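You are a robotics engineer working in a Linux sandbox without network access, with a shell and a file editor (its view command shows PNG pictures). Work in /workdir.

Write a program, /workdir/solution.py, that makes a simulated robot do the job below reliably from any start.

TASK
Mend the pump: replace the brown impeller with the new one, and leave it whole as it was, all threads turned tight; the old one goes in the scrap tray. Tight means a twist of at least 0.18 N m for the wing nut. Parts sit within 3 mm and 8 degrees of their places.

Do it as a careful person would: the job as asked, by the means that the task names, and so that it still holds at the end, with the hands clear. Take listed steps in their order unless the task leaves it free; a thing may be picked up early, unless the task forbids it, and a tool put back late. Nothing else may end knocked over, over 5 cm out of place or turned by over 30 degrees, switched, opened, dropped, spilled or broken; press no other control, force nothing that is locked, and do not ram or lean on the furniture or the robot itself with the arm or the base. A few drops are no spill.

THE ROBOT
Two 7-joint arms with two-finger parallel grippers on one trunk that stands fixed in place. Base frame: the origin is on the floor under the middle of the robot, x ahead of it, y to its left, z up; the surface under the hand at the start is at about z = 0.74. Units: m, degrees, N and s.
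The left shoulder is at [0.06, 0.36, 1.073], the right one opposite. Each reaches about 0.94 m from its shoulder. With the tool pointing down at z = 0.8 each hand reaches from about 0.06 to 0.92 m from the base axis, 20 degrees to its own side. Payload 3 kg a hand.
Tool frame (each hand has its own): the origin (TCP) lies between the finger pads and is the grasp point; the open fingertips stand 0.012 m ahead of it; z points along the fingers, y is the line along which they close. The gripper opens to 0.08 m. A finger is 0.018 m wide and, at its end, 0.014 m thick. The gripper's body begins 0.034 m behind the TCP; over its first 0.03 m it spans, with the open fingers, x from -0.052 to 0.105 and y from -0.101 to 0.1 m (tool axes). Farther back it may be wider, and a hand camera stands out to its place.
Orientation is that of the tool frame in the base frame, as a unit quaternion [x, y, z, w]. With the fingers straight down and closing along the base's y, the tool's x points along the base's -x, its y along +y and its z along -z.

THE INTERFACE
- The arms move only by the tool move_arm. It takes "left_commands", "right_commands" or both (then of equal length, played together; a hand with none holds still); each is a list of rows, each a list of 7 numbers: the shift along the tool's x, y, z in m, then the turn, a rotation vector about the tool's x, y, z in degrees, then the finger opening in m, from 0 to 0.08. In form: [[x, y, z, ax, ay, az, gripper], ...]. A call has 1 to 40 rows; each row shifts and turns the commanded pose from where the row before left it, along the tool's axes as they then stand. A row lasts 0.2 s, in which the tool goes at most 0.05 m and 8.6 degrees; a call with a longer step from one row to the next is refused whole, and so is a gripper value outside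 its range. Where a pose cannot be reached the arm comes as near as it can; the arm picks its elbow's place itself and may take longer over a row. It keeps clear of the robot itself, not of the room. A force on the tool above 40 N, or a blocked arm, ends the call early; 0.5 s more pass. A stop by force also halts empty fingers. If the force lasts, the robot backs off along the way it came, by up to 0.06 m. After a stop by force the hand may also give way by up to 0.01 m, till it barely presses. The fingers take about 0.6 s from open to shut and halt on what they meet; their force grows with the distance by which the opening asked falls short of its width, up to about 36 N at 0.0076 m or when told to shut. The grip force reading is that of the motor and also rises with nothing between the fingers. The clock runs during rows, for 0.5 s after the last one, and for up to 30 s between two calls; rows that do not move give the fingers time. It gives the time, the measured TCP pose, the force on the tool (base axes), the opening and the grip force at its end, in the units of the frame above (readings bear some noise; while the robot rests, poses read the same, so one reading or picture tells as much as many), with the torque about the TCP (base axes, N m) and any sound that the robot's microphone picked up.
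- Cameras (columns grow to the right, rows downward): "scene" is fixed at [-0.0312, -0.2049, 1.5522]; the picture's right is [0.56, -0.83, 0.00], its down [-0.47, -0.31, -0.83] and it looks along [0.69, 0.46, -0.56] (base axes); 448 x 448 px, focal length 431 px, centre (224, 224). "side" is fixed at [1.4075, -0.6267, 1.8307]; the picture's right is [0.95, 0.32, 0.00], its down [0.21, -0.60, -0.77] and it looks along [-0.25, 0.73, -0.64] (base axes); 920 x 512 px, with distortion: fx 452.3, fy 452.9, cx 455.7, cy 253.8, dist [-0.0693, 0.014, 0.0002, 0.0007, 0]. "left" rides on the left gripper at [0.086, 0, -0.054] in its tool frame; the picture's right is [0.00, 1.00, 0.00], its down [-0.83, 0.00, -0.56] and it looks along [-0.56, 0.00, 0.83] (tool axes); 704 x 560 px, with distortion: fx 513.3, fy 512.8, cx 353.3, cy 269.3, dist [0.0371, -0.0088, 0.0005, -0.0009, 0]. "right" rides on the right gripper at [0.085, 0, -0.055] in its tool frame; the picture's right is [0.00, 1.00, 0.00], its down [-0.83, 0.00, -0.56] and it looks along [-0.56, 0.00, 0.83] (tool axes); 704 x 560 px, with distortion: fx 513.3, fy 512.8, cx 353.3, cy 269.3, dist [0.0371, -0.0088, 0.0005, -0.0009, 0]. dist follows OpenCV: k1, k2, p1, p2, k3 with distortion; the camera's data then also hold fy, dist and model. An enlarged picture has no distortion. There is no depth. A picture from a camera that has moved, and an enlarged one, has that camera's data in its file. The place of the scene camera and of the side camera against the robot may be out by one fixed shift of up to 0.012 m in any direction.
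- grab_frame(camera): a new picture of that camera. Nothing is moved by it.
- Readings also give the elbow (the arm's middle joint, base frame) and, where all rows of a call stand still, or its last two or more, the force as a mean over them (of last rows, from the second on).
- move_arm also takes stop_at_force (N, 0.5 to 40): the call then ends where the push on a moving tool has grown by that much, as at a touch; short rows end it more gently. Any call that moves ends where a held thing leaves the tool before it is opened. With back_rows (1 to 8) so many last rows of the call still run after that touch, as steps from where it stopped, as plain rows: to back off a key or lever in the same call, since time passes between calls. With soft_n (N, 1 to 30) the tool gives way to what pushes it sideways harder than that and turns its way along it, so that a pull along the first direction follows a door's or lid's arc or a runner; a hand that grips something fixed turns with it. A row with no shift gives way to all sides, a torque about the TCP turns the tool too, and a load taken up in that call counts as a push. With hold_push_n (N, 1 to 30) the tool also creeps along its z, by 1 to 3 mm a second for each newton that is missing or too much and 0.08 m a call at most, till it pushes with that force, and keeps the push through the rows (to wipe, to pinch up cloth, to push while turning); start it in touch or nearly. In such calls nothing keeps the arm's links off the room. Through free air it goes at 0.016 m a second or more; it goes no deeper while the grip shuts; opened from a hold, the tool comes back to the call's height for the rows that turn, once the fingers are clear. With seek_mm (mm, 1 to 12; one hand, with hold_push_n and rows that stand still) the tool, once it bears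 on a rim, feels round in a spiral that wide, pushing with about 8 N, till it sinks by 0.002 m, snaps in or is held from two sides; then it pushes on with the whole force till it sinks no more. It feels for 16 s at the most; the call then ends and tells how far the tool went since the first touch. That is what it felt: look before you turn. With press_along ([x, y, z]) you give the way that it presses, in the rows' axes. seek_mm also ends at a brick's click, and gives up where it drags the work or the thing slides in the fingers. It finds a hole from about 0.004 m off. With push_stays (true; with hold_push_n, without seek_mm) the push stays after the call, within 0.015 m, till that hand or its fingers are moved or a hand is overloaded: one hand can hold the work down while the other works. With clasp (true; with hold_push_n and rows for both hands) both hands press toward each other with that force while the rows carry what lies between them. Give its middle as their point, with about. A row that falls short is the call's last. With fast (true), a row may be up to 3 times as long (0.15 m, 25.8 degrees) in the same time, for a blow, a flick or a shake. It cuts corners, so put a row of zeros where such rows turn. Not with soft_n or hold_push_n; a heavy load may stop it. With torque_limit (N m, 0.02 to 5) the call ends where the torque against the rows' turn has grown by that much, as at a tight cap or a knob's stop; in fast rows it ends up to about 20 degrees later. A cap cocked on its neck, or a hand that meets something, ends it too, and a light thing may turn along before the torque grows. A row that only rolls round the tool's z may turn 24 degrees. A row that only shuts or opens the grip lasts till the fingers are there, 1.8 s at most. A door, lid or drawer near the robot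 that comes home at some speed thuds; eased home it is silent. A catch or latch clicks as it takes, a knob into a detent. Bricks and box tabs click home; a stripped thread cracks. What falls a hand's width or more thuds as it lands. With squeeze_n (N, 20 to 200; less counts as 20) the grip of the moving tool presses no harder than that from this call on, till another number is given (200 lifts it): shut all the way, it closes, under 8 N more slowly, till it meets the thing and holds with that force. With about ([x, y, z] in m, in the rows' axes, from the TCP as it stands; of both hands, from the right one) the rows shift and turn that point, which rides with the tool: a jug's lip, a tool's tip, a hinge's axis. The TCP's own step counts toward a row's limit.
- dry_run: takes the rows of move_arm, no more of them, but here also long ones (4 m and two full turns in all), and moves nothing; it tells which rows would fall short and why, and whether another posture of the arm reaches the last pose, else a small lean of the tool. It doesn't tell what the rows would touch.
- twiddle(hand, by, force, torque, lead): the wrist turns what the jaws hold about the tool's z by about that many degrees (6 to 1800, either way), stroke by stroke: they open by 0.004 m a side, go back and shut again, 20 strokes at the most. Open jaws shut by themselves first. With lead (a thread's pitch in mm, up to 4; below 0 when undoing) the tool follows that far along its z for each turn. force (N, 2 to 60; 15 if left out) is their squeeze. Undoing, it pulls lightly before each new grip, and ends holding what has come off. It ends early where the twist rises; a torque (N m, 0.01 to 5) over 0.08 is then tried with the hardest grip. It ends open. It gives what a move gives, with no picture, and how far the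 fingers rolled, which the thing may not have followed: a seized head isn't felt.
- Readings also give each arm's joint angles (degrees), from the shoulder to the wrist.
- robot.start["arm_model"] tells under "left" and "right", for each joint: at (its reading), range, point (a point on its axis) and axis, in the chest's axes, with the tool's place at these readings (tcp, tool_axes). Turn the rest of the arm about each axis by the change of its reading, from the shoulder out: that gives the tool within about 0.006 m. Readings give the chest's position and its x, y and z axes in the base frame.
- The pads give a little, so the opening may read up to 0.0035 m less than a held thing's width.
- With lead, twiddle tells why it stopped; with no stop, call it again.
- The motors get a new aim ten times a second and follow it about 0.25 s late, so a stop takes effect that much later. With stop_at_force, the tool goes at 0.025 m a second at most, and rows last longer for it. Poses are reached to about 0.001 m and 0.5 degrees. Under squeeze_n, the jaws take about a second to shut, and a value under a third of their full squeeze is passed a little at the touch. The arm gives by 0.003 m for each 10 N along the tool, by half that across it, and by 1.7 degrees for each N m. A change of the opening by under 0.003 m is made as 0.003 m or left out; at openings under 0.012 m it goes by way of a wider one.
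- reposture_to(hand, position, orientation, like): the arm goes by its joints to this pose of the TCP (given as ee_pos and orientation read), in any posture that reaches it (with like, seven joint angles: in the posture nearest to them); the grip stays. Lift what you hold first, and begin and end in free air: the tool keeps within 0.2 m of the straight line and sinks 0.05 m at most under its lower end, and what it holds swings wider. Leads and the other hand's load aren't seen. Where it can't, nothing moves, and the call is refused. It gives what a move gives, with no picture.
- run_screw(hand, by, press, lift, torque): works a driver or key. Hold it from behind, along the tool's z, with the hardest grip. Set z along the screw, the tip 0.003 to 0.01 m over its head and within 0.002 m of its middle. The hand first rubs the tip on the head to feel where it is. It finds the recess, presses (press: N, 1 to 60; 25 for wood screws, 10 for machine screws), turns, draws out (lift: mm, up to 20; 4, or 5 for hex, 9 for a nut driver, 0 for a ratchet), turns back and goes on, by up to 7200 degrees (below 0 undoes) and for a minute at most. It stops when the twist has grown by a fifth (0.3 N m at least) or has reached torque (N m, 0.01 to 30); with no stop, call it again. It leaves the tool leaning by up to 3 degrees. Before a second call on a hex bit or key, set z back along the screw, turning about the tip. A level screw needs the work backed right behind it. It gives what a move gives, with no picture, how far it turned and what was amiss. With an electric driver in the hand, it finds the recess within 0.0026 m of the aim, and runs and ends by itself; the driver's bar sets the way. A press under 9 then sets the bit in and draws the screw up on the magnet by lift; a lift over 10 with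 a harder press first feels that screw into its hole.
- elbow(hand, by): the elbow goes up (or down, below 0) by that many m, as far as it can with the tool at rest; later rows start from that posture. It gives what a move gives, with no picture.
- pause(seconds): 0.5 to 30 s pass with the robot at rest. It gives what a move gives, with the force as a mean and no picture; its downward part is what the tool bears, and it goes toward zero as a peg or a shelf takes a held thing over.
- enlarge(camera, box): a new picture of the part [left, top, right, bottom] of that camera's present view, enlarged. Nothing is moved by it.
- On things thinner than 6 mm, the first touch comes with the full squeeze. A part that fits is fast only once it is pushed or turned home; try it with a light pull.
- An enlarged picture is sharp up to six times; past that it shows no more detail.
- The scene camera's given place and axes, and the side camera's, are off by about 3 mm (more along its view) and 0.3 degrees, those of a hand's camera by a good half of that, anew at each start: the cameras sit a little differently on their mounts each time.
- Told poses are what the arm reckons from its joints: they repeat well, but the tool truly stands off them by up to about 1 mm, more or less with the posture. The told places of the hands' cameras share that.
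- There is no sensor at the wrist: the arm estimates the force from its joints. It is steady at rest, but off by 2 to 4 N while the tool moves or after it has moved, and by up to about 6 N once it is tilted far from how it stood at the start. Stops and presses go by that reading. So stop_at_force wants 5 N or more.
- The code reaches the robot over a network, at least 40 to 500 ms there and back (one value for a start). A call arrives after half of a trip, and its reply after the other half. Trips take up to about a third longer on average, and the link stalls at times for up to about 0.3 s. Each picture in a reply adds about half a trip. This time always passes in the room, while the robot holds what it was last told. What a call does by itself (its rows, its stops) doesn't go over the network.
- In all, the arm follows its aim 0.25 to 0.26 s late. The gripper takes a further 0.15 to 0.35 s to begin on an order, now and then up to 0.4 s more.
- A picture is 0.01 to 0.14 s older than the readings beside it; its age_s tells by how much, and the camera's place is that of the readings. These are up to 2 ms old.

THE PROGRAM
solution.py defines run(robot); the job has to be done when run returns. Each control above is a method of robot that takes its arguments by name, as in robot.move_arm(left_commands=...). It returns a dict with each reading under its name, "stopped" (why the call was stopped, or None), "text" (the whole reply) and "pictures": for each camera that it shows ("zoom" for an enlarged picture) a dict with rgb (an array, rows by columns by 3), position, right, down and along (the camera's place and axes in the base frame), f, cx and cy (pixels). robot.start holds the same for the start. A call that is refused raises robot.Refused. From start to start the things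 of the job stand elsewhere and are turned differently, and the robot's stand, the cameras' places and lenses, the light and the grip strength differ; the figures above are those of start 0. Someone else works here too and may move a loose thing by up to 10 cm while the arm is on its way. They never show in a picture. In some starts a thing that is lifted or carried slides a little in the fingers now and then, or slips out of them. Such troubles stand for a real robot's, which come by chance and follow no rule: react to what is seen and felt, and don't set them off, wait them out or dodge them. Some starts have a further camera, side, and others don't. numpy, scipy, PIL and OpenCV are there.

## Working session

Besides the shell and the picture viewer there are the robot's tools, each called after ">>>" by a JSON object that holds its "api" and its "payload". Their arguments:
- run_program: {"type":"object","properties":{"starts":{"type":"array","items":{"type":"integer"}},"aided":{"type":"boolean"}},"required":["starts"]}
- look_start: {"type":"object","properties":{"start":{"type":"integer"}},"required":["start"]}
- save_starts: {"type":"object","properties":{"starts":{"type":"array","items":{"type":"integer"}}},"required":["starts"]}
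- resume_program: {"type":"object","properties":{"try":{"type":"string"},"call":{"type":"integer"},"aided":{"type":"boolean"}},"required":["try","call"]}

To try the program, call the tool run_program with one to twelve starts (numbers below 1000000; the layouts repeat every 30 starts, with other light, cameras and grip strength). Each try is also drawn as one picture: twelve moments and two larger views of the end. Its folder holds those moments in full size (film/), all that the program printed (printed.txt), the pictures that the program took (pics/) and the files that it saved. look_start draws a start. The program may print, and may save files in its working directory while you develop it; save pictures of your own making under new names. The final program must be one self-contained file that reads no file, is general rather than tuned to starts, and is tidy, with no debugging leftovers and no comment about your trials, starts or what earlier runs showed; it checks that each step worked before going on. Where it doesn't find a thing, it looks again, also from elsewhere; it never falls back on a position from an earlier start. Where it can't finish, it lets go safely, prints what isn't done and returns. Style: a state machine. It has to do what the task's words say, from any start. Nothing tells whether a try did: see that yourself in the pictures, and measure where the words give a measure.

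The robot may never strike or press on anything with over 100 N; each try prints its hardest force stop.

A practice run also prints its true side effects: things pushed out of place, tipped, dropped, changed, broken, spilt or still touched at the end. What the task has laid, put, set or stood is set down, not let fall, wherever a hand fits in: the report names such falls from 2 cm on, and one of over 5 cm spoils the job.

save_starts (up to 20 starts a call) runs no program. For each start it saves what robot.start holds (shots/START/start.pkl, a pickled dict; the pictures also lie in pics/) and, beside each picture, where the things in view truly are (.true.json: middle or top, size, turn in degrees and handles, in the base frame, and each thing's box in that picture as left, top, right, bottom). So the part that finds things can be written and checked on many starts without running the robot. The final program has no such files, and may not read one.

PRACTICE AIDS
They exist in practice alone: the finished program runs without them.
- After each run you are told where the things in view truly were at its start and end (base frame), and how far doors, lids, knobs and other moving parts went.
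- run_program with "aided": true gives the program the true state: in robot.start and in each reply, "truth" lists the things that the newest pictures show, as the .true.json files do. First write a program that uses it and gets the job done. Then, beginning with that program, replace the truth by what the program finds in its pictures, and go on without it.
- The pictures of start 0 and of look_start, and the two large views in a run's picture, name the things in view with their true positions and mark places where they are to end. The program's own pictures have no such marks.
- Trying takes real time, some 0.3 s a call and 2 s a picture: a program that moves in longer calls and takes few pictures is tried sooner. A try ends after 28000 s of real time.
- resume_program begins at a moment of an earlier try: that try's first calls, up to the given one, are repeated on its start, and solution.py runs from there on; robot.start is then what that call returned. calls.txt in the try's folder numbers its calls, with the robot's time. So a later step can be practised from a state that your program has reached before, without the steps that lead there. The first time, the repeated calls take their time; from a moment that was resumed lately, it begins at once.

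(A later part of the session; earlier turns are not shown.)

```bash
cd /workdir && cat src/a_geom.py src/b_parts.py
```

```text
import copy
from functools import cached_property

import cv2
import numpy as np
from scipy.spatial.transform import Rotation

MM = 0.001
PIXEL_MIDDLE = 0.5     # a pixel's middle in the coordinates of the cameras' data
CLEAR_STEP = 0.010     # a change of tone per pixel that counts as an edge
EDGE_DOUBT = 2.0       # doubt in an edge point, as a multiple of the matching blur


# ---------------------------------------------------------------- poses

def unit(v):
    return v / np.maximum(np.linalg.norm(v, axis=-1, keepdims=True), 1e-12)


def turn(axis, degrees):
    return Rotation.from_euler(axis, degrees, degrees=True).as_matrix()


def pose(position=(0, 0, 0), rotation=np.eye(3)):
    frame = np.eye(4)
    frame[:3, :3], frame[:3, 3] = rotation, position
    return frame


def upright(x, y, z, yaw=0.0):
    return pose((x, y, z), turn('z', yaw))


def pitched(degrees):
    return pose(rotation=turn('y', degrees))


def bearing(vector):
    return float(np.degrees(np.arctan2(vector[1], vector[0])))


def carry(frame, points):
    return np.asarray(points) @ frame[:3, :3].T + frame[:3, 3]


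def inverse(frame):
    return pose(-frame[:3, 3] @ frame[:3, :3], frame[:3, :3].T)


def raised(frame, height):
    return pose((0, 0, height)) @ frame


def nudged(frame, step):
    """The frame shifted by step[:3] and turned about its own origin by step[3:]."""
    return pose(frame[:3, 3] + step[:3], Rotation.from_rotvec(step[3:]).as_matrix() @ frame[:3, :3])


def gap(frame, other):
    """The step that takes `other` to `frame`."""
    twist = Rotation.from_matrix(frame[:3, :3] @ other[:3, :3].T).as_rotvec()
    return np.r_[frame[:3, 3] - other[:3, 3], twist]


def distance(frame, other):
    return float(np.linalg.norm(frame[:3, 3] - other[:3, 3]))


def heading(frame):
    return float(np.degrees(np.arctan2(frame[1, 0] - frame[0, 1], frame[0, 0] + frame[1, 1])))


def lean(frame):
    return float(np.degrees(np.arccos(np.clip(frame[2, 2], -1, 1))))


def wrap(degrees, period=360.0):
    return (degrees + period / 2) % period - period / 2


def spread(shift, height, tilt, yaw):
    """Standard deviations of a pose: mm across, mm up, degrees of tilt and of yaw."""
    return np.r_[np.array([shift, shift, height]) * MM, np.radians([tilt, tilt, yaw])]


# ---------------------------------------------------------------- shapes

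def circle(radius, z, count=32):
    angles = np.arange(count) * 2 * np.pi / count
    return np.c_[radius * np.cos(angles), radius * np.sin(angles), np.full(count, float(z))]


def box(x0, x1, y0, y1):
    return [(x0, y0), (x1, y0), (x1, y1), (x0, y1)]


class Shape:
    """A part as the camera sees it: points on its edges and the convex bodies that hide them.

    Sizes are given in mm, outlines counter-clockwise.
    """

    def __init__(self, spacing):
        self.spacing = spacing * MM
        self.rows = np.zeros((0, 13))
        self.bodies = []

    def add_edges(self, starts, ends, normals_a, normals_b):
        starts, ends, normals_a, normals_b = (
            v.reshape(-1, 3) for v in np.broadcast_arrays(starts, ends, normals_a, normals_b))
        lengths = np.linalg.norm(ends - starts, axis=1) / self.spacing
        counts = np.maximum(1, np.floor(lengths + 0.37)).astype(int)
        of = np.repeat(np.arange(len(counts)), counts)
        share = (np.concatenate([np.arange(n) for n in counts]) + 0.5) / counts[of]
        points = starts[of] + share[:, None] * (ends - starts)[of]
        rows = np.c_[points, unit(ends - starts)[of], normals_a[of], normals_b[of], (lengths / counts)[of]]
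        self.rows = np.vstack([self.rows, rows])

    def loft(self, rings, frame=np.eye(4), edges=True, opaque=True):
        rings = carry(frame, np.asarray(rings, float) * MM)
        onward = np.roll(rings, -1, axis=1)
        around, along = onward - rings, np.diff(rings + onward, axis=0)
        sides = unit(np.cross(around[:-1] + around[1:], along))
        axis = unit(np.cross(rings[0], onward[0]).sum(0))
        cap = np.broadcast_to(axis, (1,) + rings.shape[1:])
        faces = np.concatenate([-cap, sides, cap])
        if edges:
            self.add_edges(rings, onward, faces[:-1], faces[1:])
            self.add_edges(rings[:-1], rings[1:], np.roll(sides, 1, axis=1), sides)
        if opaque:
            for k, normals in enumerate(sides):
                self.bodies.append((rings[k:k + 2].reshape(-1, 3), np.vstack([normals, axis, -axis])))
        return self

    def join(self, other, frame):
        turned = other.rows[:, 3:12].reshape(-1, 3) @ frame[:3, :3].T
        rows = np.c_[carry(frame, other.rows[:, :3]), turned.reshape(-1, 9), other.rows[:, 12]]
        self.rows = np.vstack([self.rows, rows])
        self.bodies += [(carry(frame, corners), normals @ frame[:3, :3].T) for corners, normals in other.bodies]
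        return self

    @property
    def points(self):
        return self.rows[:, :3]

    @cached_property
    def middle(self):
        return (self.points.min(0) + self.points.max(0)) / 2 * [0, 0, 1]

    @cached_property
    def radius(self):
        return float(np.linalg.norm(self.points - self.middle, axis=1).max())

    def lathe(self, profile, frame=np.eye(4), count=32, **kinds):
        return self.loft([circle(r, z, count) for r, z in profile], frame, **kinds)

    def prism(self, outline, low, high, frame=np.eye(4), **kinds):
        return self.loft([np.c_[outline, np.full(len(outline), z)] for z in (low, high)], frame, **kinds)

    def mark(self, loop, frame=np.eye(4)):
        """A closed line on a face that looks along the frame's z."""
        loop = carry(frame, np.asarray(loop) * MM)
        self.add_edges(loop, np.roll(loop, -1, axis=0), frame[:3, 2], np.zeros(3))
        return self

    def outline(self, eye):
        """Points, tangents and weights of the edges that face `eye` (own frame)."""
        points, a, b = self.rows[:, :3], self.rows[:, 6:9], self.rows[:, 9:12]
        sight = unit(eye - points)
        front_a, front_b = (a * sight).sum(1) > 0, (b * sight).sum(1) > 0
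        rim = front_a != front_b
        crease = front_a & front_b & ((a * b).sum(1) < 0.8)
        rows = self.rows[rim | crease]
        return rows[:, :3], rows[:, 3:6], rows[:, 12] * np.where(rim, 1.0, 0.5)[rim | crease]

    def hides(self, eye, points, grow=-0.2 * MM):
        """Which of the points lie behind or in the part, seen from `eye` (own frame)."""
        hidden = np.zeros(len(points), bool)
        for corners, normals in self.bodies:
            outside = points @ normals.T - (corners @ normals.T).max(0) - grow
            rate = (eye - points) @ normals.T + 1e-15
            cut = -outside / rate
            enter = np.where(rate < 0, cut, 0).max(1)
            leave = np.where(rate > 0, cut, 1).min(1)
            hidden |= np.maximum(enter, 0) < leave
        return hidden


# ---------------------------------------------------------------- the parts of the pump
# The motor's frame has its origin on the shaft's axis at the foot of the base plate, and its y
# towards the single stud. Every other part has its origin in the middle of its underside.

STUDS = [54 * np.array([np.cos(a), np.sin(a), 0]) * MM for a in np.radians([90, 212, 328])]
HOUSING_SEAT, NUT_SEAT, IMPELLER_SEAT = 51.9 * MM, 57 * MM, 53.8 * MM
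STUD_TOP = SHAFT_TOP = 69 * MM
THREAD_LENGTH, THREAD_PITCH = 6 * MM, 1 * MM


def add_flange(shape, low, high):
    half = [(22.25, 24.4), (12.9, 60.2), (9.2, 62.8)]
    ear = np.array(half + [(-x, y) for x, y in half[::-1]])
    ears = [ear @ turn('z', angle)[:2, :2].T for angle in (0, 122, 238)]
    shape.prism(np.vstack(ears), low, high, opaque=False)
    for piece in ears + [np.vstack([ear[[0, -1]] for ear in ears])]:
        shape.prism(piece, low, high, edges=False)


STUD_PROFILE = [(3, 51.85), (3, 67.5), (2.03, 69)]


def motor_shape():
    shape = Shape(2.5).prism(box(-74.9, 74.9, -54.8, 54.8), 0, 5)
    shape.prism(box(-32, 32, -30, 30), 5, 45, edges=False).prism(box(-50, 50, -18, 18), 5, 38, edges=False)
    add_flange(shape, 45.1, 51.85)
    for stud in STUDS:
        shape.lathe(STUD_PROFILE, pose(stud), count=20)
    shape.mark(circle(24.4, 51.85, 48)).mark(circle(27.6, 51.85, 48)).lathe([(7, 51.85), (7, 53.4)])
    return shape.loft([np.c_[box(-r, r, -r, r), [z] * 4] for r, z in ((3, 53.4), (3, 67.3), (2, 68.8))])


def housing_shape():
    shape = Shape(2.5)
    add_flange(shape, 0, 5.1)
    shape.lathe([(28.05, 5.1), (28.05, 30.25), (14, 38.25), (14, 55.7), (15.18, 56.15), (14, 61.35)], count=48)
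    shape.mark(circle(10.77, 61.35))
    for stud in STUDS:
        shape.mark(circle(3.6, 5.1, 16), pose(stud))
    outlet = pose(np.array([8, 0, 18.25]) * MM, turn('x', 90))
    return shape.lathe([(10.05, 25), (10.05, 51.5), (11.3, 52), (10, 57.1)], outlet).mark(circle(6.8, 57.1), outlet)


def nut_shape():
    shape = Shape(0.8).lathe([(7, 0), (5.8, 10)]).mark(circle(3.33, 10))
    wing = [(5, 2), (9.56, 3.55), (11.13, 4.75), (14.68, 17.25), (14.55, 18.65), (13.53, 19.95),
            (11.55, 20.55), (9.74, 20.4), (8.47, 19.4), (4.6, 9.65)]
    for side in (0, 180):
        shape.prism(wing, -1.45, 1.45, pose(rotation=turn('z', side) @ turn('x', 90)))
    return shape


def impeller_shape():
    shape = Shape(1.2).lathe([(8, 0), (8, 25)])
    for side in (0, 90):
        shape.prism(box(-20.95, 20.95, -1.49, 1.49), 0.15, 12.85, upright(0, 0, 0, side))
    return shape


def tray_shape():
    angles = np.radians(np.arange(0, 91, 22.5))
    corner = 45 + 10 * np.c_[np.cos(angles), np.sin(angles)]
    outline = np.vstack([corner @ turn('z', side)[:2, :2].T for side in (0, 90, 180, 270)])
    return Shape(4).prism(outline, 2, 21)


def finger_shape():
    shape = Shape(3).prism(box(-9, 9, 0, 14.5), -7.5, 7.5).prism(box(-5, 5, 0, 14), 7, 12)
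    return shape.loft([np.c_[box(-12, 12, 22, 44), [-34] * 4], np.c_[box(-10, 10, 8, 17), [-6.5] * 4]])


MOTOR, HOUSING, NUT = motor_shape(), housing_shape(), nut_shape()
IMPELLER, TRAY, FINGER = impeller_shape(), tray_shape(), finger_shape()
PUMP = motor_shape().join(HOUSING, pose((0, 0, HOUSING_SEAT)))
STUD = Shape(0.8).lathe(STUD_PROFILE, count=20)
```

```bash
cd /workdir && cat src/c_view.py
```

```text
# ---------------------------------------------------------------- pictures

def camera_pose(picture):
    axes = np.array([picture['right'], picture['down'], picture['along']]).T
    return pose(picture['position'], Rotation.from_matrix(axes).as_matrix())


class Camera:
    """A lens at its told pose, moved by the correction found for its mount."""

    def __init__(self, picture, told, correction):
        self.told, self.camera = told, told @ correction
        self.focal = np.array([picture['f'], picture.get('fy', picture['f'])])
        self.centre = np.array([picture['cx'], picture['cy']]) - PIXEL_MIDDLE
        self.dist = np.array(picture.get('dist', np.zeros(5)), float)
        self.size = np.array(np.shape(picture['rgb'])[1::-1])

    @property
    def eye(self):
        return self.camera[:3, 3]

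    def local(self, points):
        return (np.asarray(points) - self.eye) @ self.camera[:3, :3]

    def project(self, points):
        q = self.local(points)
        x, y = np.clip(np.moveaxis(q[..., :2] / np.maximum(q[..., 2:], 1e-3), -1, 0), -1.5, 1.5)
        k1, k2, p1, p2, k3 = self.dist
        r = x * x + y * y
        gain = 1 + r * (k1 + r * (k2 + r * k3))
        bent = np.stack([x * gain + 2 * p1 * x * y + p2 * (r + 2 * x * x),
                         y * gain + 2 * p2 * x * y + p1 * (r + 2 * y * y)], -1)
        return bent * self.focal + self.centre

    def on_level(self, pixels, z):
        """Where the pixels' rays meet the level z."""
        matrix = np.array([[self.focal[0], 0, self.centre[0]], [0, self.focal[1], self.centre[1]], [0, 0, 1]])
        flat = cv2.undistortPoints(np.asarray(pixels, float).reshape(-1, 1, 2), matrix, self.dist)[:, 0]
        rays = np.c_[flat, np.ones(len(flat))] @ self.camera[:3, :3].T
        return self.eye + rays * ((z - self.eye[2]) / np.minimum(rays[:, 2], -1e-3))[:, None]

    def holds(self, pixels, margin=0):
        return ((pixels >= margin) & (pixels <= self.size - 1 - margin)).all(-1)

    def silhouette(self, shape, frame, size=None, origin=0, zoom=1):
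        mask = np.zeros((self.size if size is None else size)[::-1], np.uint8)
        corners = carry(frame, np.vstack([corners for corners, _ in shape.bodies]))
        if self.local(corners)[:, 2].max() > 0.02:
            pixels = np.round((self.project(corners) - origin) * zoom * 8).astype(np.int32)
            for body in np.split(pixels, np.cumsum([len(corners) for corners, _ in shape.bodies])[:-1]):
                cv2.fillConvexPoly(mask, cv2.convexHull(body), 1, shift=3)
        return mask


def chroma(rgb):
    """Log ratios of red and of blue to green."""
    level = np.log(cv2.GaussianBlur(np.asarray(rgb, np.float32), (0, 0), 1) + 4)
    return level[..., [0, 2]] - level[..., [1]]


def board_tint(rgb):
    """The chroma of the green board in this picture, or None if it shows too little of it."""
    ratios = chroma(rgb)
    green = (ratios[..., 0] < -0.1) & (ratios[..., 1] < -0.05) & (ratios[..., 1] > -0.6)
    return np.median(ratios[green], axis=0) if green.mean() > 0.1 else None


class View(Camera):
    """A picture of a hand camera, with the hand's pose and the fingers that stand in it."""

    def __init__(self, picture, correction, hand, blockers, tint):
        super().__init__(picture, camera_pose(picture), correction)
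        self.rgb, self.hand, self.blockers, self.tint = np.asarray(picture['rgb']), hand, blockers, tint
        self.tone = cv2.GaussianBlur(np.sqrt(self.rgb.astype(np.float32) / 255 + 0.02), (0, 0), 0.9)

    def from_hand(self):
        """The same picture with the hand's frame as the world."""
        view, back = copy.copy(self), inverse(self.hand)
        view.told, view.camera, view.hand = back @ self.told, back @ self.camera, np.eye(4)
        view.blockers = [(shape, back @ frame, grow) for shape, frame, grow in self.blockers]
        return view

    @cached_property
    def colours(self):
        """Masks of the colours, judged against the board's green so that a cast doesn't matter."""
        red, blue = np.moveaxis(chroma(self.rgb) - self.tint, -1, 0)
        green = (abs(red) < 0.12) & (abs(blue) < 0.11)
        return {'green': green,
                'pale': (blue > 0.09) & (red < 0.6) & ~green,
                'brass': (blue < -0.33) & (red < 0.85),
                'brown': (red > 0.25) & (red < 0.85) & (blue < 0.2),
                'red': (red > 0.7) & (blue > -0.15)}

    def covered(self, others=(), margin=3):
        """The pixels taken up by the fingers and by `others`."""
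        mask = np.zeros(self.size[::-1], np.uint8)
        for shape, frame, _ in [*self.blockers, *others]:
            mask |= self.silhouette(shape, frame)
        return cv2.dilate(mask, np.ones((2 * margin + 1,) * 2, np.uint8)) > 0

    def sample(self, image, points):
        """The image's values at the points, and which of them the picture holds."""
        pixels = self.project(points)
        inside = self.holds(pixels, 1) & (self.local(points)[..., 2] > 0.02)
        columns, rows = np.moveaxis(np.clip(np.round(pixels), 0, self.size - 1).astype(int), -1, 0)
        return image[rows, columns], inside

    def hidden(self, points, others=()):
        """Which points lie behind the fingers or behind the (shape, pose, margin) of `others`."""
        covered = np.zeros(len(points), bool)
        for shape, frame, grow in [*self.blockers, *others]:
            back = inverse(frame)
            covered |= shape.hides(carry(back, self.eye), carry(back, points), grow)
        return covered

    def edges_of(self, shape, frame, others=()):
        """The edge points of a part that this picture can show, in the part's frame."""
        eye = carry(inverse(frame), self.eye)
        points, tangents, weights = shape.outline(eye)
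        placed = carry(frame, points)
        keep = self.holds(self.project(placed), 3) & (self.local(placed)[:, 2] > 0.02)
        keep[keep] = ~shape.hides(eye, points[keep])
        keep[keep] = ~self.hidden(placed[keep], others)
        return points[keep], tangents[keep], weights[keep]

    def normals(self, points, tangents):
        """Unit normals in the picture of edges in space, and how broadside they are seen."""
        run = self.project(points + tangents * MM) - self.project(points)
        broadside = np.linalg.norm(run, axis=1) * self.local(points)[:, 2] / (self.focal[0] * MM)
        return unit(run[:, ::-1] * [-1, 1]), np.minimum(broadside, 1)

    def steps_near(self, pixels, normals, reach, count=4):
        """The offsets and strengths of the clearest colour steps along each normal."""
        stride = max(1.0, reach / 24)
        offsets = np.arange(-np.ceil(reach / stride) - 2, np.ceil(reach / stride) + 3) * stride
        line = pixels[:, None] + normals[:, None] * offsets[:, None]
        profile = 0
        for aside in (-1.5, 0, 1.5):
            at = (line + aside * (normals[:, ::-1] * [-1, 1])[:, None]).astype(np.float32)
            profile = profile + cv2.remap(self.tone, at[..., 0], at[..., 1], cv2.INTER_LINEAR,
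                                          borderMode=cv2.BORDER_REPLICATE)
        slope = np.linalg.norm(profile[:, 2:] - profile[:, :-2], axis=2) / (6 * stride)
        before, here, after = slope[:, :-2], slope[:, 1:-1], slope[:, 2:]
        peaks = np.where((here > before) & (here >= after), here, 0)
        place = offsets[2:-2] + stride * 0.5 * (before - after) / np.minimum(before + after - 2 * here, -1e-9)
        best = np.argsort(-peaks, axis=1)[:, :count]
        strength = np.take_along_axis(peaks, best, 1) ** 2
        return np.take_along_axis(place, best, 1), strength / (strength + CLEAR_STEP ** 2)


class Guess:
    """A part's pose under adjustment, tied to `prior` with the standard deviations `sigma`."""

    def __init__(self, shape, frame, sigma, prior=None):
        self.shape, self.pose, self.sigma = shape, frame.copy(), sigma
        self.prior = (frame if prior is None else prior).copy()
        self.score = self.support = self.overlap = 0.0


class Match:
    """The edge points of one part in one picture, with the colour steps found near them."""

    def __init__(self, view, guess, others, reach):
        self.view, self.guess = view, guess
        self.points, tangents, self.weights = view.edges_of(guess.shape, guess.pose, others)
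        if len(self.points):
            placed = carry(guess.pose, self.points)
            self.pixels = view.project(placed)
            self.normals, broadside = view.normals(placed, tangents @ guess.pose[:3, :3].T)
            self.weights = self.weights * broadside
            self.scale = view.focal[0] / np.median(view.local(placed)[:, 2])
            self.offsets, self.strengths = view.steps_near(self.pixels, self.normals, max(4, reach * self.scale))

    def misses(self, blur):
        """For each point: how far its edge lies from it (m), and how sure that edge is."""
        moved = ((self.view.project(carry(self.guess.pose, self.points)) - self.pixels) * self.normals).sum(1)
        errors = (self.offsets - moved[:, None]) / self.scale
        blur = max(blur, 0.8 / self.scale)
        likely = self.strengths * np.exp(-0.5 * np.minimum((errors / blur) ** 2, 60))
        total = likely.sum(1) + 1e-12
        return (likely * errors).sum(1) / total, likely.max(1), blur

    def slopes(self):
        """How the points move along their normals with a step of the part, and of the camera."""
        placed = carry(self.guess.pose, self.points)
        q = self.view.local(placed)
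        across = np.c_[self.normals, -(self.normals * q[:, :2]).sum(1) / q[:, 2]]
        across *= (self.view.focal[0] / self.scale / q[:, 2])[:, None]
        push = across @ self.view.camera[:3, :3].T
        return (np.c_[push, np.cross(placed - self.guess.pose[:3, 3], push)],
                -np.c_[across, np.cross(q, across)])


def fit(guesses, views, reaches=(4, 2, 1, 0.6), others=(), mount=None):
    """Moves the guesses till their edges lie on those in the pictures.

    `reaches` are the search widths in mm, round by round. With `mount`, a Guess of the camera's
    correction, that is adjusted too. Each guess gets the share of its edges found (score) and
    their amount (support).
    """
    unknowns = list(guesses) + ([mount] if mount else [])
    matches = []
    for reach in reaches:
        matches = []
        for view in views:
            for guess in guesses:
                around = [(g.shape, g.pose, -0.2 * MM) for g in guesses if g is not guess]
                matches.append(Match(view, guess, around + list(others), reach * MM))
        matches = [m for m in matches if len(m.points)]
        for blur in np.array([0.5, 0.4, 0.3, 0.25]) * reach * MM:
            weight = np.concatenate([1 / g.sigma ** 2 for g in unknowns])
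            matrix = np.diag(weight)
            pull = weight * np.concatenate([gap(g.prior, g.pose) for g in unknowns])
            for match in matches:
                errors, likely, width = match.misses(blur)
                slopes = np.zeros((len(errors), len(weight)))
                first = 6 * guesses.index(match.guess)
                slopes[:, first:first + 6], of_camera = match.slopes()
                if mount:
                    slopes[:, -6:] = of_camera
                trust = match.weights * likely / (likely + 0.15) / (EDGE_DOUBT * width) ** 2
                matrix += slopes.T @ (slopes * trust[:, None])
                pull += slopes.T @ (errors * trust)
            for guess, step in zip(unknowns, np.linalg.solve(matrix, pull).reshape(-1, 6)):
                guess.pose = nudged(guess.pose, step)
            if mount:
                for view in views:
                    view.camera = view.told @ mount.pose
    for guess in guesses:
        own = [m for m in matches if m.guess is guess]
        guess.support = float(sum(m.weights @ m.misses(0.3 * MM)[1] for m in own))
        guess.score = guess.support / max(sum(m.weights.sum() for m in own), 1.0)


def overlaps(view, shape, evidence, frames, slack):
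    """Slides each pose sideways, by `slack` at most, to where its silhouette best covers the evidence.

    The poses lie close together. Returns (overlap, pose) pairs; an overlap of 1 is a perfect one.
    """
    middle = carry(frames[0], shape.middle)
    scale = view.focal[0] / max(view.local(middle)[2], 0.03)
    zoom = min(1.0, 30 / (shape.radius * scale))
    half, play = int(1.6 * shape.radius * scale * zoom) + 3, int(slack * scale * zoom)
    centre = view.project(middle)
    origin = centre - (half + play) / zoom
    warp = np.array([[zoom, 0, -zoom * origin[0]], [0, zoom, -zoom * origin[1]]])
    window = cv2.warpAffine(cv2.blur(evidence, (int(1 / zoom) | 1,) * 2), warp, (2 * (half + play) + 1,) * 2)
    found = []
    for frame in frames:
        inside = view.silhouette(shape, frame, np.full(2, 2 * half + 1), centre - half / zoom, zoom)
        ring = cv2.dilate(inside, np.ones((9, 9), np.uint8)) - inside
        template = (inside / max(inside.sum(), 1) - ring / max(ring.sum(), 1)).astype(np.float32)
        _, best, _, at = cv2.minMaxLoc(cv2.matchTemplate(window, template, cv2.TM_CCORR))
        before, after = view.on_level([centre, centre + (np.array(at) - play) / zoom], middle[2])
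        found.append((best, pose(after - before) @ frame))
    return found


def evidence_of(view, colour, others):
    """Plus one half where the picture has the colour, minus where not, 0 where known things cover it."""
    return np.where(view.covered(others, 0), 0, view.colours[colour] - 0.5).astype(np.float32)


def overlap_of(view, guess, colour, others):
    return overlaps(view, guess.shape, evidence_of(view, colour, others), [guess.pose], 0)[0][0]


def locate(view, shape, colour, groups, slack, sigma, others=(), tries=3):
    """The best Guess for a part, starting from groups of rough poses; None if nothing is like it."""
    evidence = evidence_of(view, colour, others)
    rough = [pair for frames in groups for pair in overlaps(view, shape, evidence, frames, slack)]
    rough.sort(key=lambda pair: -pair[0])
    reaches = (8, 5, 3, 2, 1) if shape.radius > 0.05 else (3, 2, 1, 0.6)
    guesses = []
    for overlap, frame in rough[:tries]:
        if overlap > 0.15:
            guess = Guess(shape, frame, sigma)
            fit([guess], [view], reaches, others)
            guess.overlap = overlaps(view, shape, evidence, [guess.pose], 0)[0][0]
            guesses.append(guess)
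    return max(guesses, key=lambda guess: guess.score + 0.5 * guess.overlap, default=None)
```

```bash
cd /workdir && cat src/d_arm.py src/e_bench.py
```

```text
# ---------------------------------------------------------------- the arms
# Poses of a hand have z up the fingers, y along their closing and the camera on the side of -x:
# a hand that points straight down has an upright pose.

TOOL_AXES = pose(rotation=np.diag([-1.0, 1.0, -1.0]))
WRIST_BACK, WRIST_ASIDE, ARM_SPAN = 0.2071, 0.088, 0.7194
ROLL_RANGE = 148       # degrees that the wrist may roll to either side of its middle
ROW_SHIFT, ROW_TURN, ROW_ROLL = 0.045, 8.0, 23.0
GUARD_FORCE = 12


class Trouble(Exception):
    """A step didn't work; the state that raised it may be tried again."""


class Arm:
    """Queues rows for one arm and keeps track of the pose that it was last told."""

    def __init__(self, robot, side):
        self.robot, self.side, self.reading = robot, side, robot.start
        model = robot.start['arm_model'][side]
        self.shoulder = np.add(robot.start['chest position'], model['point'][0])
        self.middle_roll = float(np.mean(model['range'][6]) * np.sign(self.pose[:3, 2] @ model['axis'][6]))
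        self.lens = robot.start['pictures'][side]
        self.mount = inverse(self.pose) @ camera_pose(self.lens)
        self.correction, self.calibrated, self.tint = np.eye(4), False, np.array([-0.26, -0.27])
        self.aim, self.opening, self.queue = self.pose, min(self.width, 0.08), []
        self.load = None

    @property
    def pose(self):
        rotation = Rotation.from_quat(self.reading[self.side + '_orientation']).as_matrix()
        return pose(self.reading[self.side + '_ee_pos'], rotation) @ TOOL_AXES

    @property
    def width(self):
        return self.reading[self.side + '_width']

    @property
    def force(self):
        return np.array(self.reading[self.side + '_contact_force'])

    @property
    def torque(self):
        return self.reading[self.side + '_wrist_torque'][2]

    def middle_yaw(self, position):
        """The hand's yaw at this place with the wrist in the middle of its range."""
        return bearing(np.subtract(position[:2], self.shoulder[:2])) + self.middle_roll

    def roll_of(self, hand):
        return wrap(heading(hand) - self.middle_yaw(hand[:3, 3]))

    def spare_reach(self, hand):
        back = carry(inverse(hand), self.shoulder) - (0, 0, WRIST_BACK)
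        return ARM_SPAN - float(np.hypot(np.hypot(back[0], back[1]) - WRIST_ASIDE, back[2]))

    def reaches(self, hand, spare=0.012):
        return self.spare_reach(hand) >= spare and abs(self.roll_of(hand)) <= ROLL_RANGE

    def within_reach(self, hand):
        """The pose, drawn towards the shoulder as far as it has to be."""
        inward = np.r_[unit(self.shoulder[:2] - hand[:2, 3]), 0] * 0.005
        while self.spare_reach(hand) < 0.015:
            hand = pose(inward) @ hand
        return hand

    def row(self, hand):
        step = gap(TOOL_AXES @ inverse(self.aim) @ hand @ TOOL_AXES, np.eye(4))
        self.queue.append([*np.round(step[:3], 7).tolist(), *np.round(np.degrees(step[3:]), 5).tolist(),
                           float(self.opening)])
        self.aim = hand

    def line(self, goal, pace=ROW_SHIFT):
        start, step = self.aim, gap(goal, self.aim)
        rows = max(np.linalg.norm(step[:3]) / pace, np.degrees(np.linalg.norm(step[3:])) / ROW_TURN)
        count = int(np.ceil(rows - 1e-4))
        for index in range(count):
            self.row(nudged(start, step * (index + 1) / count))
        return self

    def roll(self, degrees, pace=ROW_ROLL):
        count = max(1, int(np.ceil(abs(degrees) / pace)))
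        for _ in range(count):
            self.row(self.aim @ upright(0, 0, 0, degrees / count))
        return self

    def swing(self, pivot, degrees, pace=ROW_TURN):
        """Turns about the vertical through `pivot`."""
        count = max(1, int(np.ceil(abs(degrees) / pace)))
        for _ in range(count):
            self.row(pose(pivot) @ upright(0, 0, 0, degrees / count) @ pose(-pivot) @ self.aim)
        return self

    def move(self, goal, pace=ROW_SHIFT):
        """A straight line on which the wrist turns the way that its range allows."""
        yaw, goal_yaw = (self.middle_yaw(hand[:3, 3]) + self.roll_of(hand) for hand in (self.aim, goal))
        on_the_way = min(90.0, ROW_TURN * distance(goal, self.aim) / pace)
        extra = goal_yaw - yaw - np.clip(goal_yaw - yaw, -on_the_way, on_the_way)
        if abs(extra) > ROW_TURN:
            self.line(nudged(self.aim, gap(goal @ upright(0, 0, 0, -extra), self.aim) / 2), pace).roll(extra)
        return self.line(goal, pace)

    def rise(self, height, pace=ROW_SHIFT):
        return self.line(self.aim @ pose((0, 0, height)), pace)

    def jaws(self, opening):
        self.opening = opening
        return self.rest(1)

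    def rest(self, count=3):
        for _ in range(count):
            self.row(self.aim)
        return self

    def run(self, **limits):
        """Plays the queued rows. True if nothing stopped them."""
        rows, self.queue = self.queue, []
        for first in range(0, len(rows), 40):
            self.reading = self.robot.move_arm(**{self.side + '_commands': rows[first:first + 40]}, **limits)
            if self.reading['stopped']:
                note('stop', self.side, self.reading['stopped'][:110], self.force, where(self.pose))  # dev
                self.aim = self.pose
                if self.load:
                    self.rest(2)
                    rows, self.queue = self.queue, []
                    self.reading = self.robot.move_arm(**{self.side + '_commands': rows})
                self.check_load()
                return False
        self.check_load()
        return True

    def check_load(self):
        if self.load and not self.load.fits_jaws(self.width):
            part, self.load = self.load, None
            part.place, part.pose = 'lost', self.pose @ part.grip
            raise Trouble(f'the {part.name} slipped out of the fingers')

    def arrive(self, goal):
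        """Plays the queued rows through free air and makes sure that they ended at the goal."""
        for _ in range(3):
            if not self.rest().run():
                raise Trouble(f'the {self.side} arm was stopped on its way')
            miss = gap(goal, self.pose)
            if np.linalg.norm(miss[:3]) < 0.002 and np.linalg.norm(miss[3:]) < np.radians(2):
                return
            note('short', self.side, miss.round(4), where(goal))  # dev
            self.aim = self.pose
            self.move(goal)
        self.aim, self.queue = self.pose, []
        raise Trouble(f'the {self.side} arm cannot get to its place')

    def go(self, goal, pace=ROW_SHIFT):
        self.move(goal, pace).arrive(goal)

    def travel(self, goal, height):
        """Goes to the goal by way of the level `height`."""
        if np.linalg.norm((goal - self.aim)[:2, 3]) > 0.012:
            if self.aim[2, 3] < height:
                self.line(raised(self.aim, height - self.aim[2, 3])).rest(1)
            self.move(raised(goal, max(0.0, height - goal[2, 3]))).rest(1)
        self.go(goal)

    def settle(self, goal):
        """Takes out what the joints' friction leaves of the way to the goal."""
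        for _ in range(3):
            miss = gap(goal, self.pose)
            if np.linalg.norm(miss[:2]) < 0.3 * MM and abs(miss[2]) < 0.5 * MM and abs(miss[3:]).max() < 0.008:
                break
            miss[3:] *= abs(miss[3:]) > 0.006
            self.line(nudged(self.aim, miss)).rest(2).run()
        note('settle', (gap(goal, self.pose)[:3] * 1000).round(1), np.degrees(gap(goal, self.pose)[3:]).round(1))  # dev

    def lower(self, depth, pace=0.005, guard=GUARD_FORCE):
        """Goes gently down the fingers' line. Returns how far it fell short of the depth."""
        start = self.pose
        self.rise(-depth, pace).rest(2).run(stop_at_force=guard)
        return depth + (inverse(start) @ self.pose)[2, 3]

    def bear_down(self, force):
        """Presses straight down and keeps the push till this hand is moved again."""
        down = -(self.aim @ TOOL_AXES)[2, :3]
        return self.rest(12).run(hold_push_n=force, press_along=down.tolist(), push_stays=True)

    def look(self, at=None, radius=0.0):
        """A picture of the hand's camera, enlarged round the point `at` if there is one."""
        if at is None:
            picture = self.robot.grab_frame(camera=self.side)['pictures'][self.side]
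            tint = board_tint(picture['rgb'])
            self.tint = self.tint if tint is None else tint
        else:
            camera = Camera(self.lens, self.pose @ self.mount, self.correction)
            share = np.clip(radius * camera.focal[0] / camera.local(at)[2] * 2 / camera.size[1], 1 / 6, 1)
            half = camera.size * share / 2
            middle = np.clip(camera.project(at), half, camera.size - half)
            corners = np.round(np.r_[middle - half, middle + half]).astype(int).tolist()
            picture = self.robot.enlarge(camera=self.side, box=corners)['pictures']['zoom']
        hand = camera_pose(picture) @ inverse(self.mount)
        margin = (0.8 if self.calibrated else 3) * MM
        fingers = [(FINGER, hand @ upright(0, 0, 0, side) @ pose((0, self.width / 2, 0)) @ TOOL_AXES, margin)
                   for side in (0, 180)]
        return View(picture, self.correction, hand, fingers, self.tint)


# ---------------------------------------------------------------- what lies on the bench

BOARD_Z, TABLE_Z, TRAY_FLOOR = 0.75, 0.74, 4 * MM
CELL = 0.005
GRID = np.stack(np.meshgrid(np.arange(0.3, 1.0, CELL), np.arange(-0.6, 0.8, CELL), [BOARD_Z], indexing='ij'), -1)[:, :, 0]

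# The gripper's body, its counterweight, its camera and the wrist: least and greatest x, half width, underside.
HAND_BLOCKS = [(-0.025, 0.025, 0.101, 0.034), (0, 0.053, 0.018, 0.04), (-0.106, 0, 0.018, 0.044),
               (-0.08, 0.08, 0.085, 0.105)]

# How the small parts may lie other than upright, and the turns about their own axis that look different then.
ATTITUDES = {
    IMPELLER: ([pose((0, 0, -4 * MM), turn('y', 20))], (0, 22, 45, 68)),
    NUT: ([pose((0, 10 * MM, 6.8 * MM), turn('x', 105.5))], (0,)),
}


class Part:
    """A loose thing: its looks, where it is, and how it is gripped.

    `place` is 'pump', 'bench', 'hand', 'tray' or 'lost'; `grip` is its pose in the hand.
    """

    def __init__(self, name, shape, colour, period, grip_height=0.0, grip_yaws=(), opening=0.0, width=0.0):
        self.name, self.shape, self.colour, self.period = name, shape, colour, period
        self.grip_height, self.grip_yaws, self.opening, self.width = grip_height, grip_yaws, opening, width
        self.pose, self.place, self.grip = None, 'lost', None
        self.attitudes, self.spins = ATTITUDES.get(shape, ((), ()))

    def fits_jaws(self, width):
        return 0.45 * self.width < width < self.width + 0.004

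    @property
    def middle(self):
        return carry(self.pose, self.shape.middle)

    @property
    def is_small(self):
        return self.shape.radius < 0.03

    def turned(self, frame, step):
        """The pose at all yaws that look different."""
        return [frame @ upright(0, 0, 0, yaw) for yaw in np.arange(0, self.period, step)]


def make_nut(number):
    return Part(f'wing nut {number}', NUT, 'brass', 180, 25 * MM, (0, 180), 0.014, 0.0026)


def make_impeller(name, colour):
    return Part(name, IMPELLER, colour, 90, 26.5 * MM, (45, 135, 225, 315, 15, 75, 105, 165, 195, 255, 285, 345),
                0.034, 0.015)


def make_housing():
    return Part('housing', HOUSING, 'pale', 360, 54 * MM, (90, 210, 330, 30, 150, 270), 0.048, 0.028)


class Bench:
    """The parts, and a map of where the board was last seen bare."""

    def __init__(self):
        self.motor = Part('motor', MOTOR, 'pale', 360)
        self.tray = Part('scrap tray', TRAY, 'red', 90)
        self.housing = make_housing()
        self.nuts = [make_nut(number) for number in (1, 2, 3)]
        self.old, self.new = make_impeller('brown impeller', 'brown'), make_impeller('new impeller', 'pale')
        self.parts = [self.motor, self.tray, self.housing, self.old, self.new, *self.nuts]
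        self.bare = np.zeros(GRID.shape[:2], bool)
        self.board = np.zeros(GRID.shape[:2], bool)

    def seat(self, part):
        """The pose in which the part belongs on the motor."""
        if part in self.nuts:
            return self.motor.pose @ pose(STUDS[self.nuts.index(part)] + (0, 0, NUT_SEAT))
        return self.motor.pose @ pose((0, 0, HOUSING_SEAT if part is self.housing else IMPELLER_SEAT))

    def put_motor(self, frame):
        """Moves the motor in the mind's eye, with all that sits on it."""
        for part in self.parts:
            if part.place == 'pump':
                part.pose = frame @ inverse(self.motor.pose) @ part.pose
        self.motor.pose = frame

    def others(self, *but):
        """The known parts as things that hide others."""
        return [(part.shape, part.pose, -0.2 * MM) for part in self.parts
                if part.place != 'lost' and part not in but]

    def survey(self, view):
        """Enters into the map what the picture shows of the board."""
        green, inside = view.sample(view.colours['green'], GRID)
        clear = inside & ~view.sample(view.covered(self.others(), 6), GRID)[0]
        clear &= np.linalg.norm(GRID - view.eye, axis=-1) < 2.2 * (view.eye[2] - BOARD_Z)
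        self.bare[clear] = green[clear]
        self.board |= cv2.morphologyEx((clear & green).astype(np.uint8), cv2.MORPH_OPEN, np.ones((5, 5))) > 0

    def board_outline(self, margin=0.0):
        """The cells within `margin` of the board."""
        mask = np.zeros(GRID.shape[:2], np.uint8)
        cells = np.argwhere(self.board)[:, ::-1].astype(np.int32)
        if len(cells):
            middle, size, angle = cv2.minAreaRect(cells)
            corners = cv2.boxPoints((middle, tuple(np.maximum(np.add(size, 2 * margin / CELL), 1)), angle))
            cv2.fillConvexPoly(mask, np.round(corners).astype(np.int32), 1)
        return mask > 0

    def seeds(self, view, part, shape, count, others):
        """The places on and by the board where the picture has most of the part's colour."""
        cells = GRID + shape.middle * 0.7
        mask = view.colours[part.colour] & ~view.covered(others)
        values, inside = view.sample(cv2.blur(mask.astype(np.float32), (5, 5)), cells)
        values = values * inside
        if not part.is_small:
            values = values * self.board_outline(0.01)
        size = 0.4 * shape.radius / CELL
        blob = cv2.GaussianBlur(values, (0, 0), size) - cv2.GaussianBlur(values, (0, 0), 2.5 * size)
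        peaks = (blob >= cv2.dilate(blob, np.ones((2 * int(size) + 3,) * 2))) & (blob > 0.08)
        peaks &= self.board_outline(0.1 if part.is_small else 0.01)
        return GRID[peaks][np.argsort(-blob[peaks])[:count]]

    def obstacles(self, *but):
        """Points on the known parts, and on the leaflet that leans back behind the board."""
        back = GRID[self.board_outline()][:, 0].max() + 0.02
        sideways, height = np.mgrid[-0.6:0.8:0.01, 0:0.27:0.01].reshape(2, -1)
        leaflet = np.c_[back + 0.7 * height, sideways, TABLE_Z + height]
        return np.vstack([leaflet] + [carry(frame, shape.points) for shape, frame, _ in self.others(*but)])

    def room(self, *but):
        """For each cell, the distance to the nearest thing or to the end of the bare board."""
        free = self.bare & self.board_outline()
        for part in self.parts:
            if part.place in ('bench', 'pump') and part not in but:
                cells = (carry(part.pose, part.shape.points)[:, 1::-1] - GRID[0, 0, 1::-1]) / CELL
                free &= cv2.fillConvexPoly(np.zeros(free.shape, np.uint8), cv2.convexHull(np.round(cells).astype(np.int32)), 1) == 0
        return cv2.distanceTransform(free.astype(np.uint8), cv2.DIST_L2, 5) * CELL


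def clearance(hand, opening, obstacles):
    """The least distance of the hand from the obstacles and the board, as it comes down its fingers' line."""
    x, y, z = carry(inverse(hand), obstacles).T
    fingers = [(-0.012, 0.012, opening / 2 + 0.026, 0.008), (-0.009, 0.009, opening / 2 + 0.015, -0.012)]
    least = np.inf
    for x0, x1, half, bottom in HAND_BLOCKS + fingers:
        gaps = np.maximum([np.maximum(x0 - x, x - x1), abs(y) - half, bottom - z], 0)
        least = min(least, np.linalg.norm(gaps, axis=0).min())
    corners = [(x, y, bottom) for x0, x1, half, bottom in HAND_BLOCKS for x in (x0, x1) for y in (-half, half)]
    return float(min(least, carry(hand, corners)[:, 2].min() - BOARD_Z))
```

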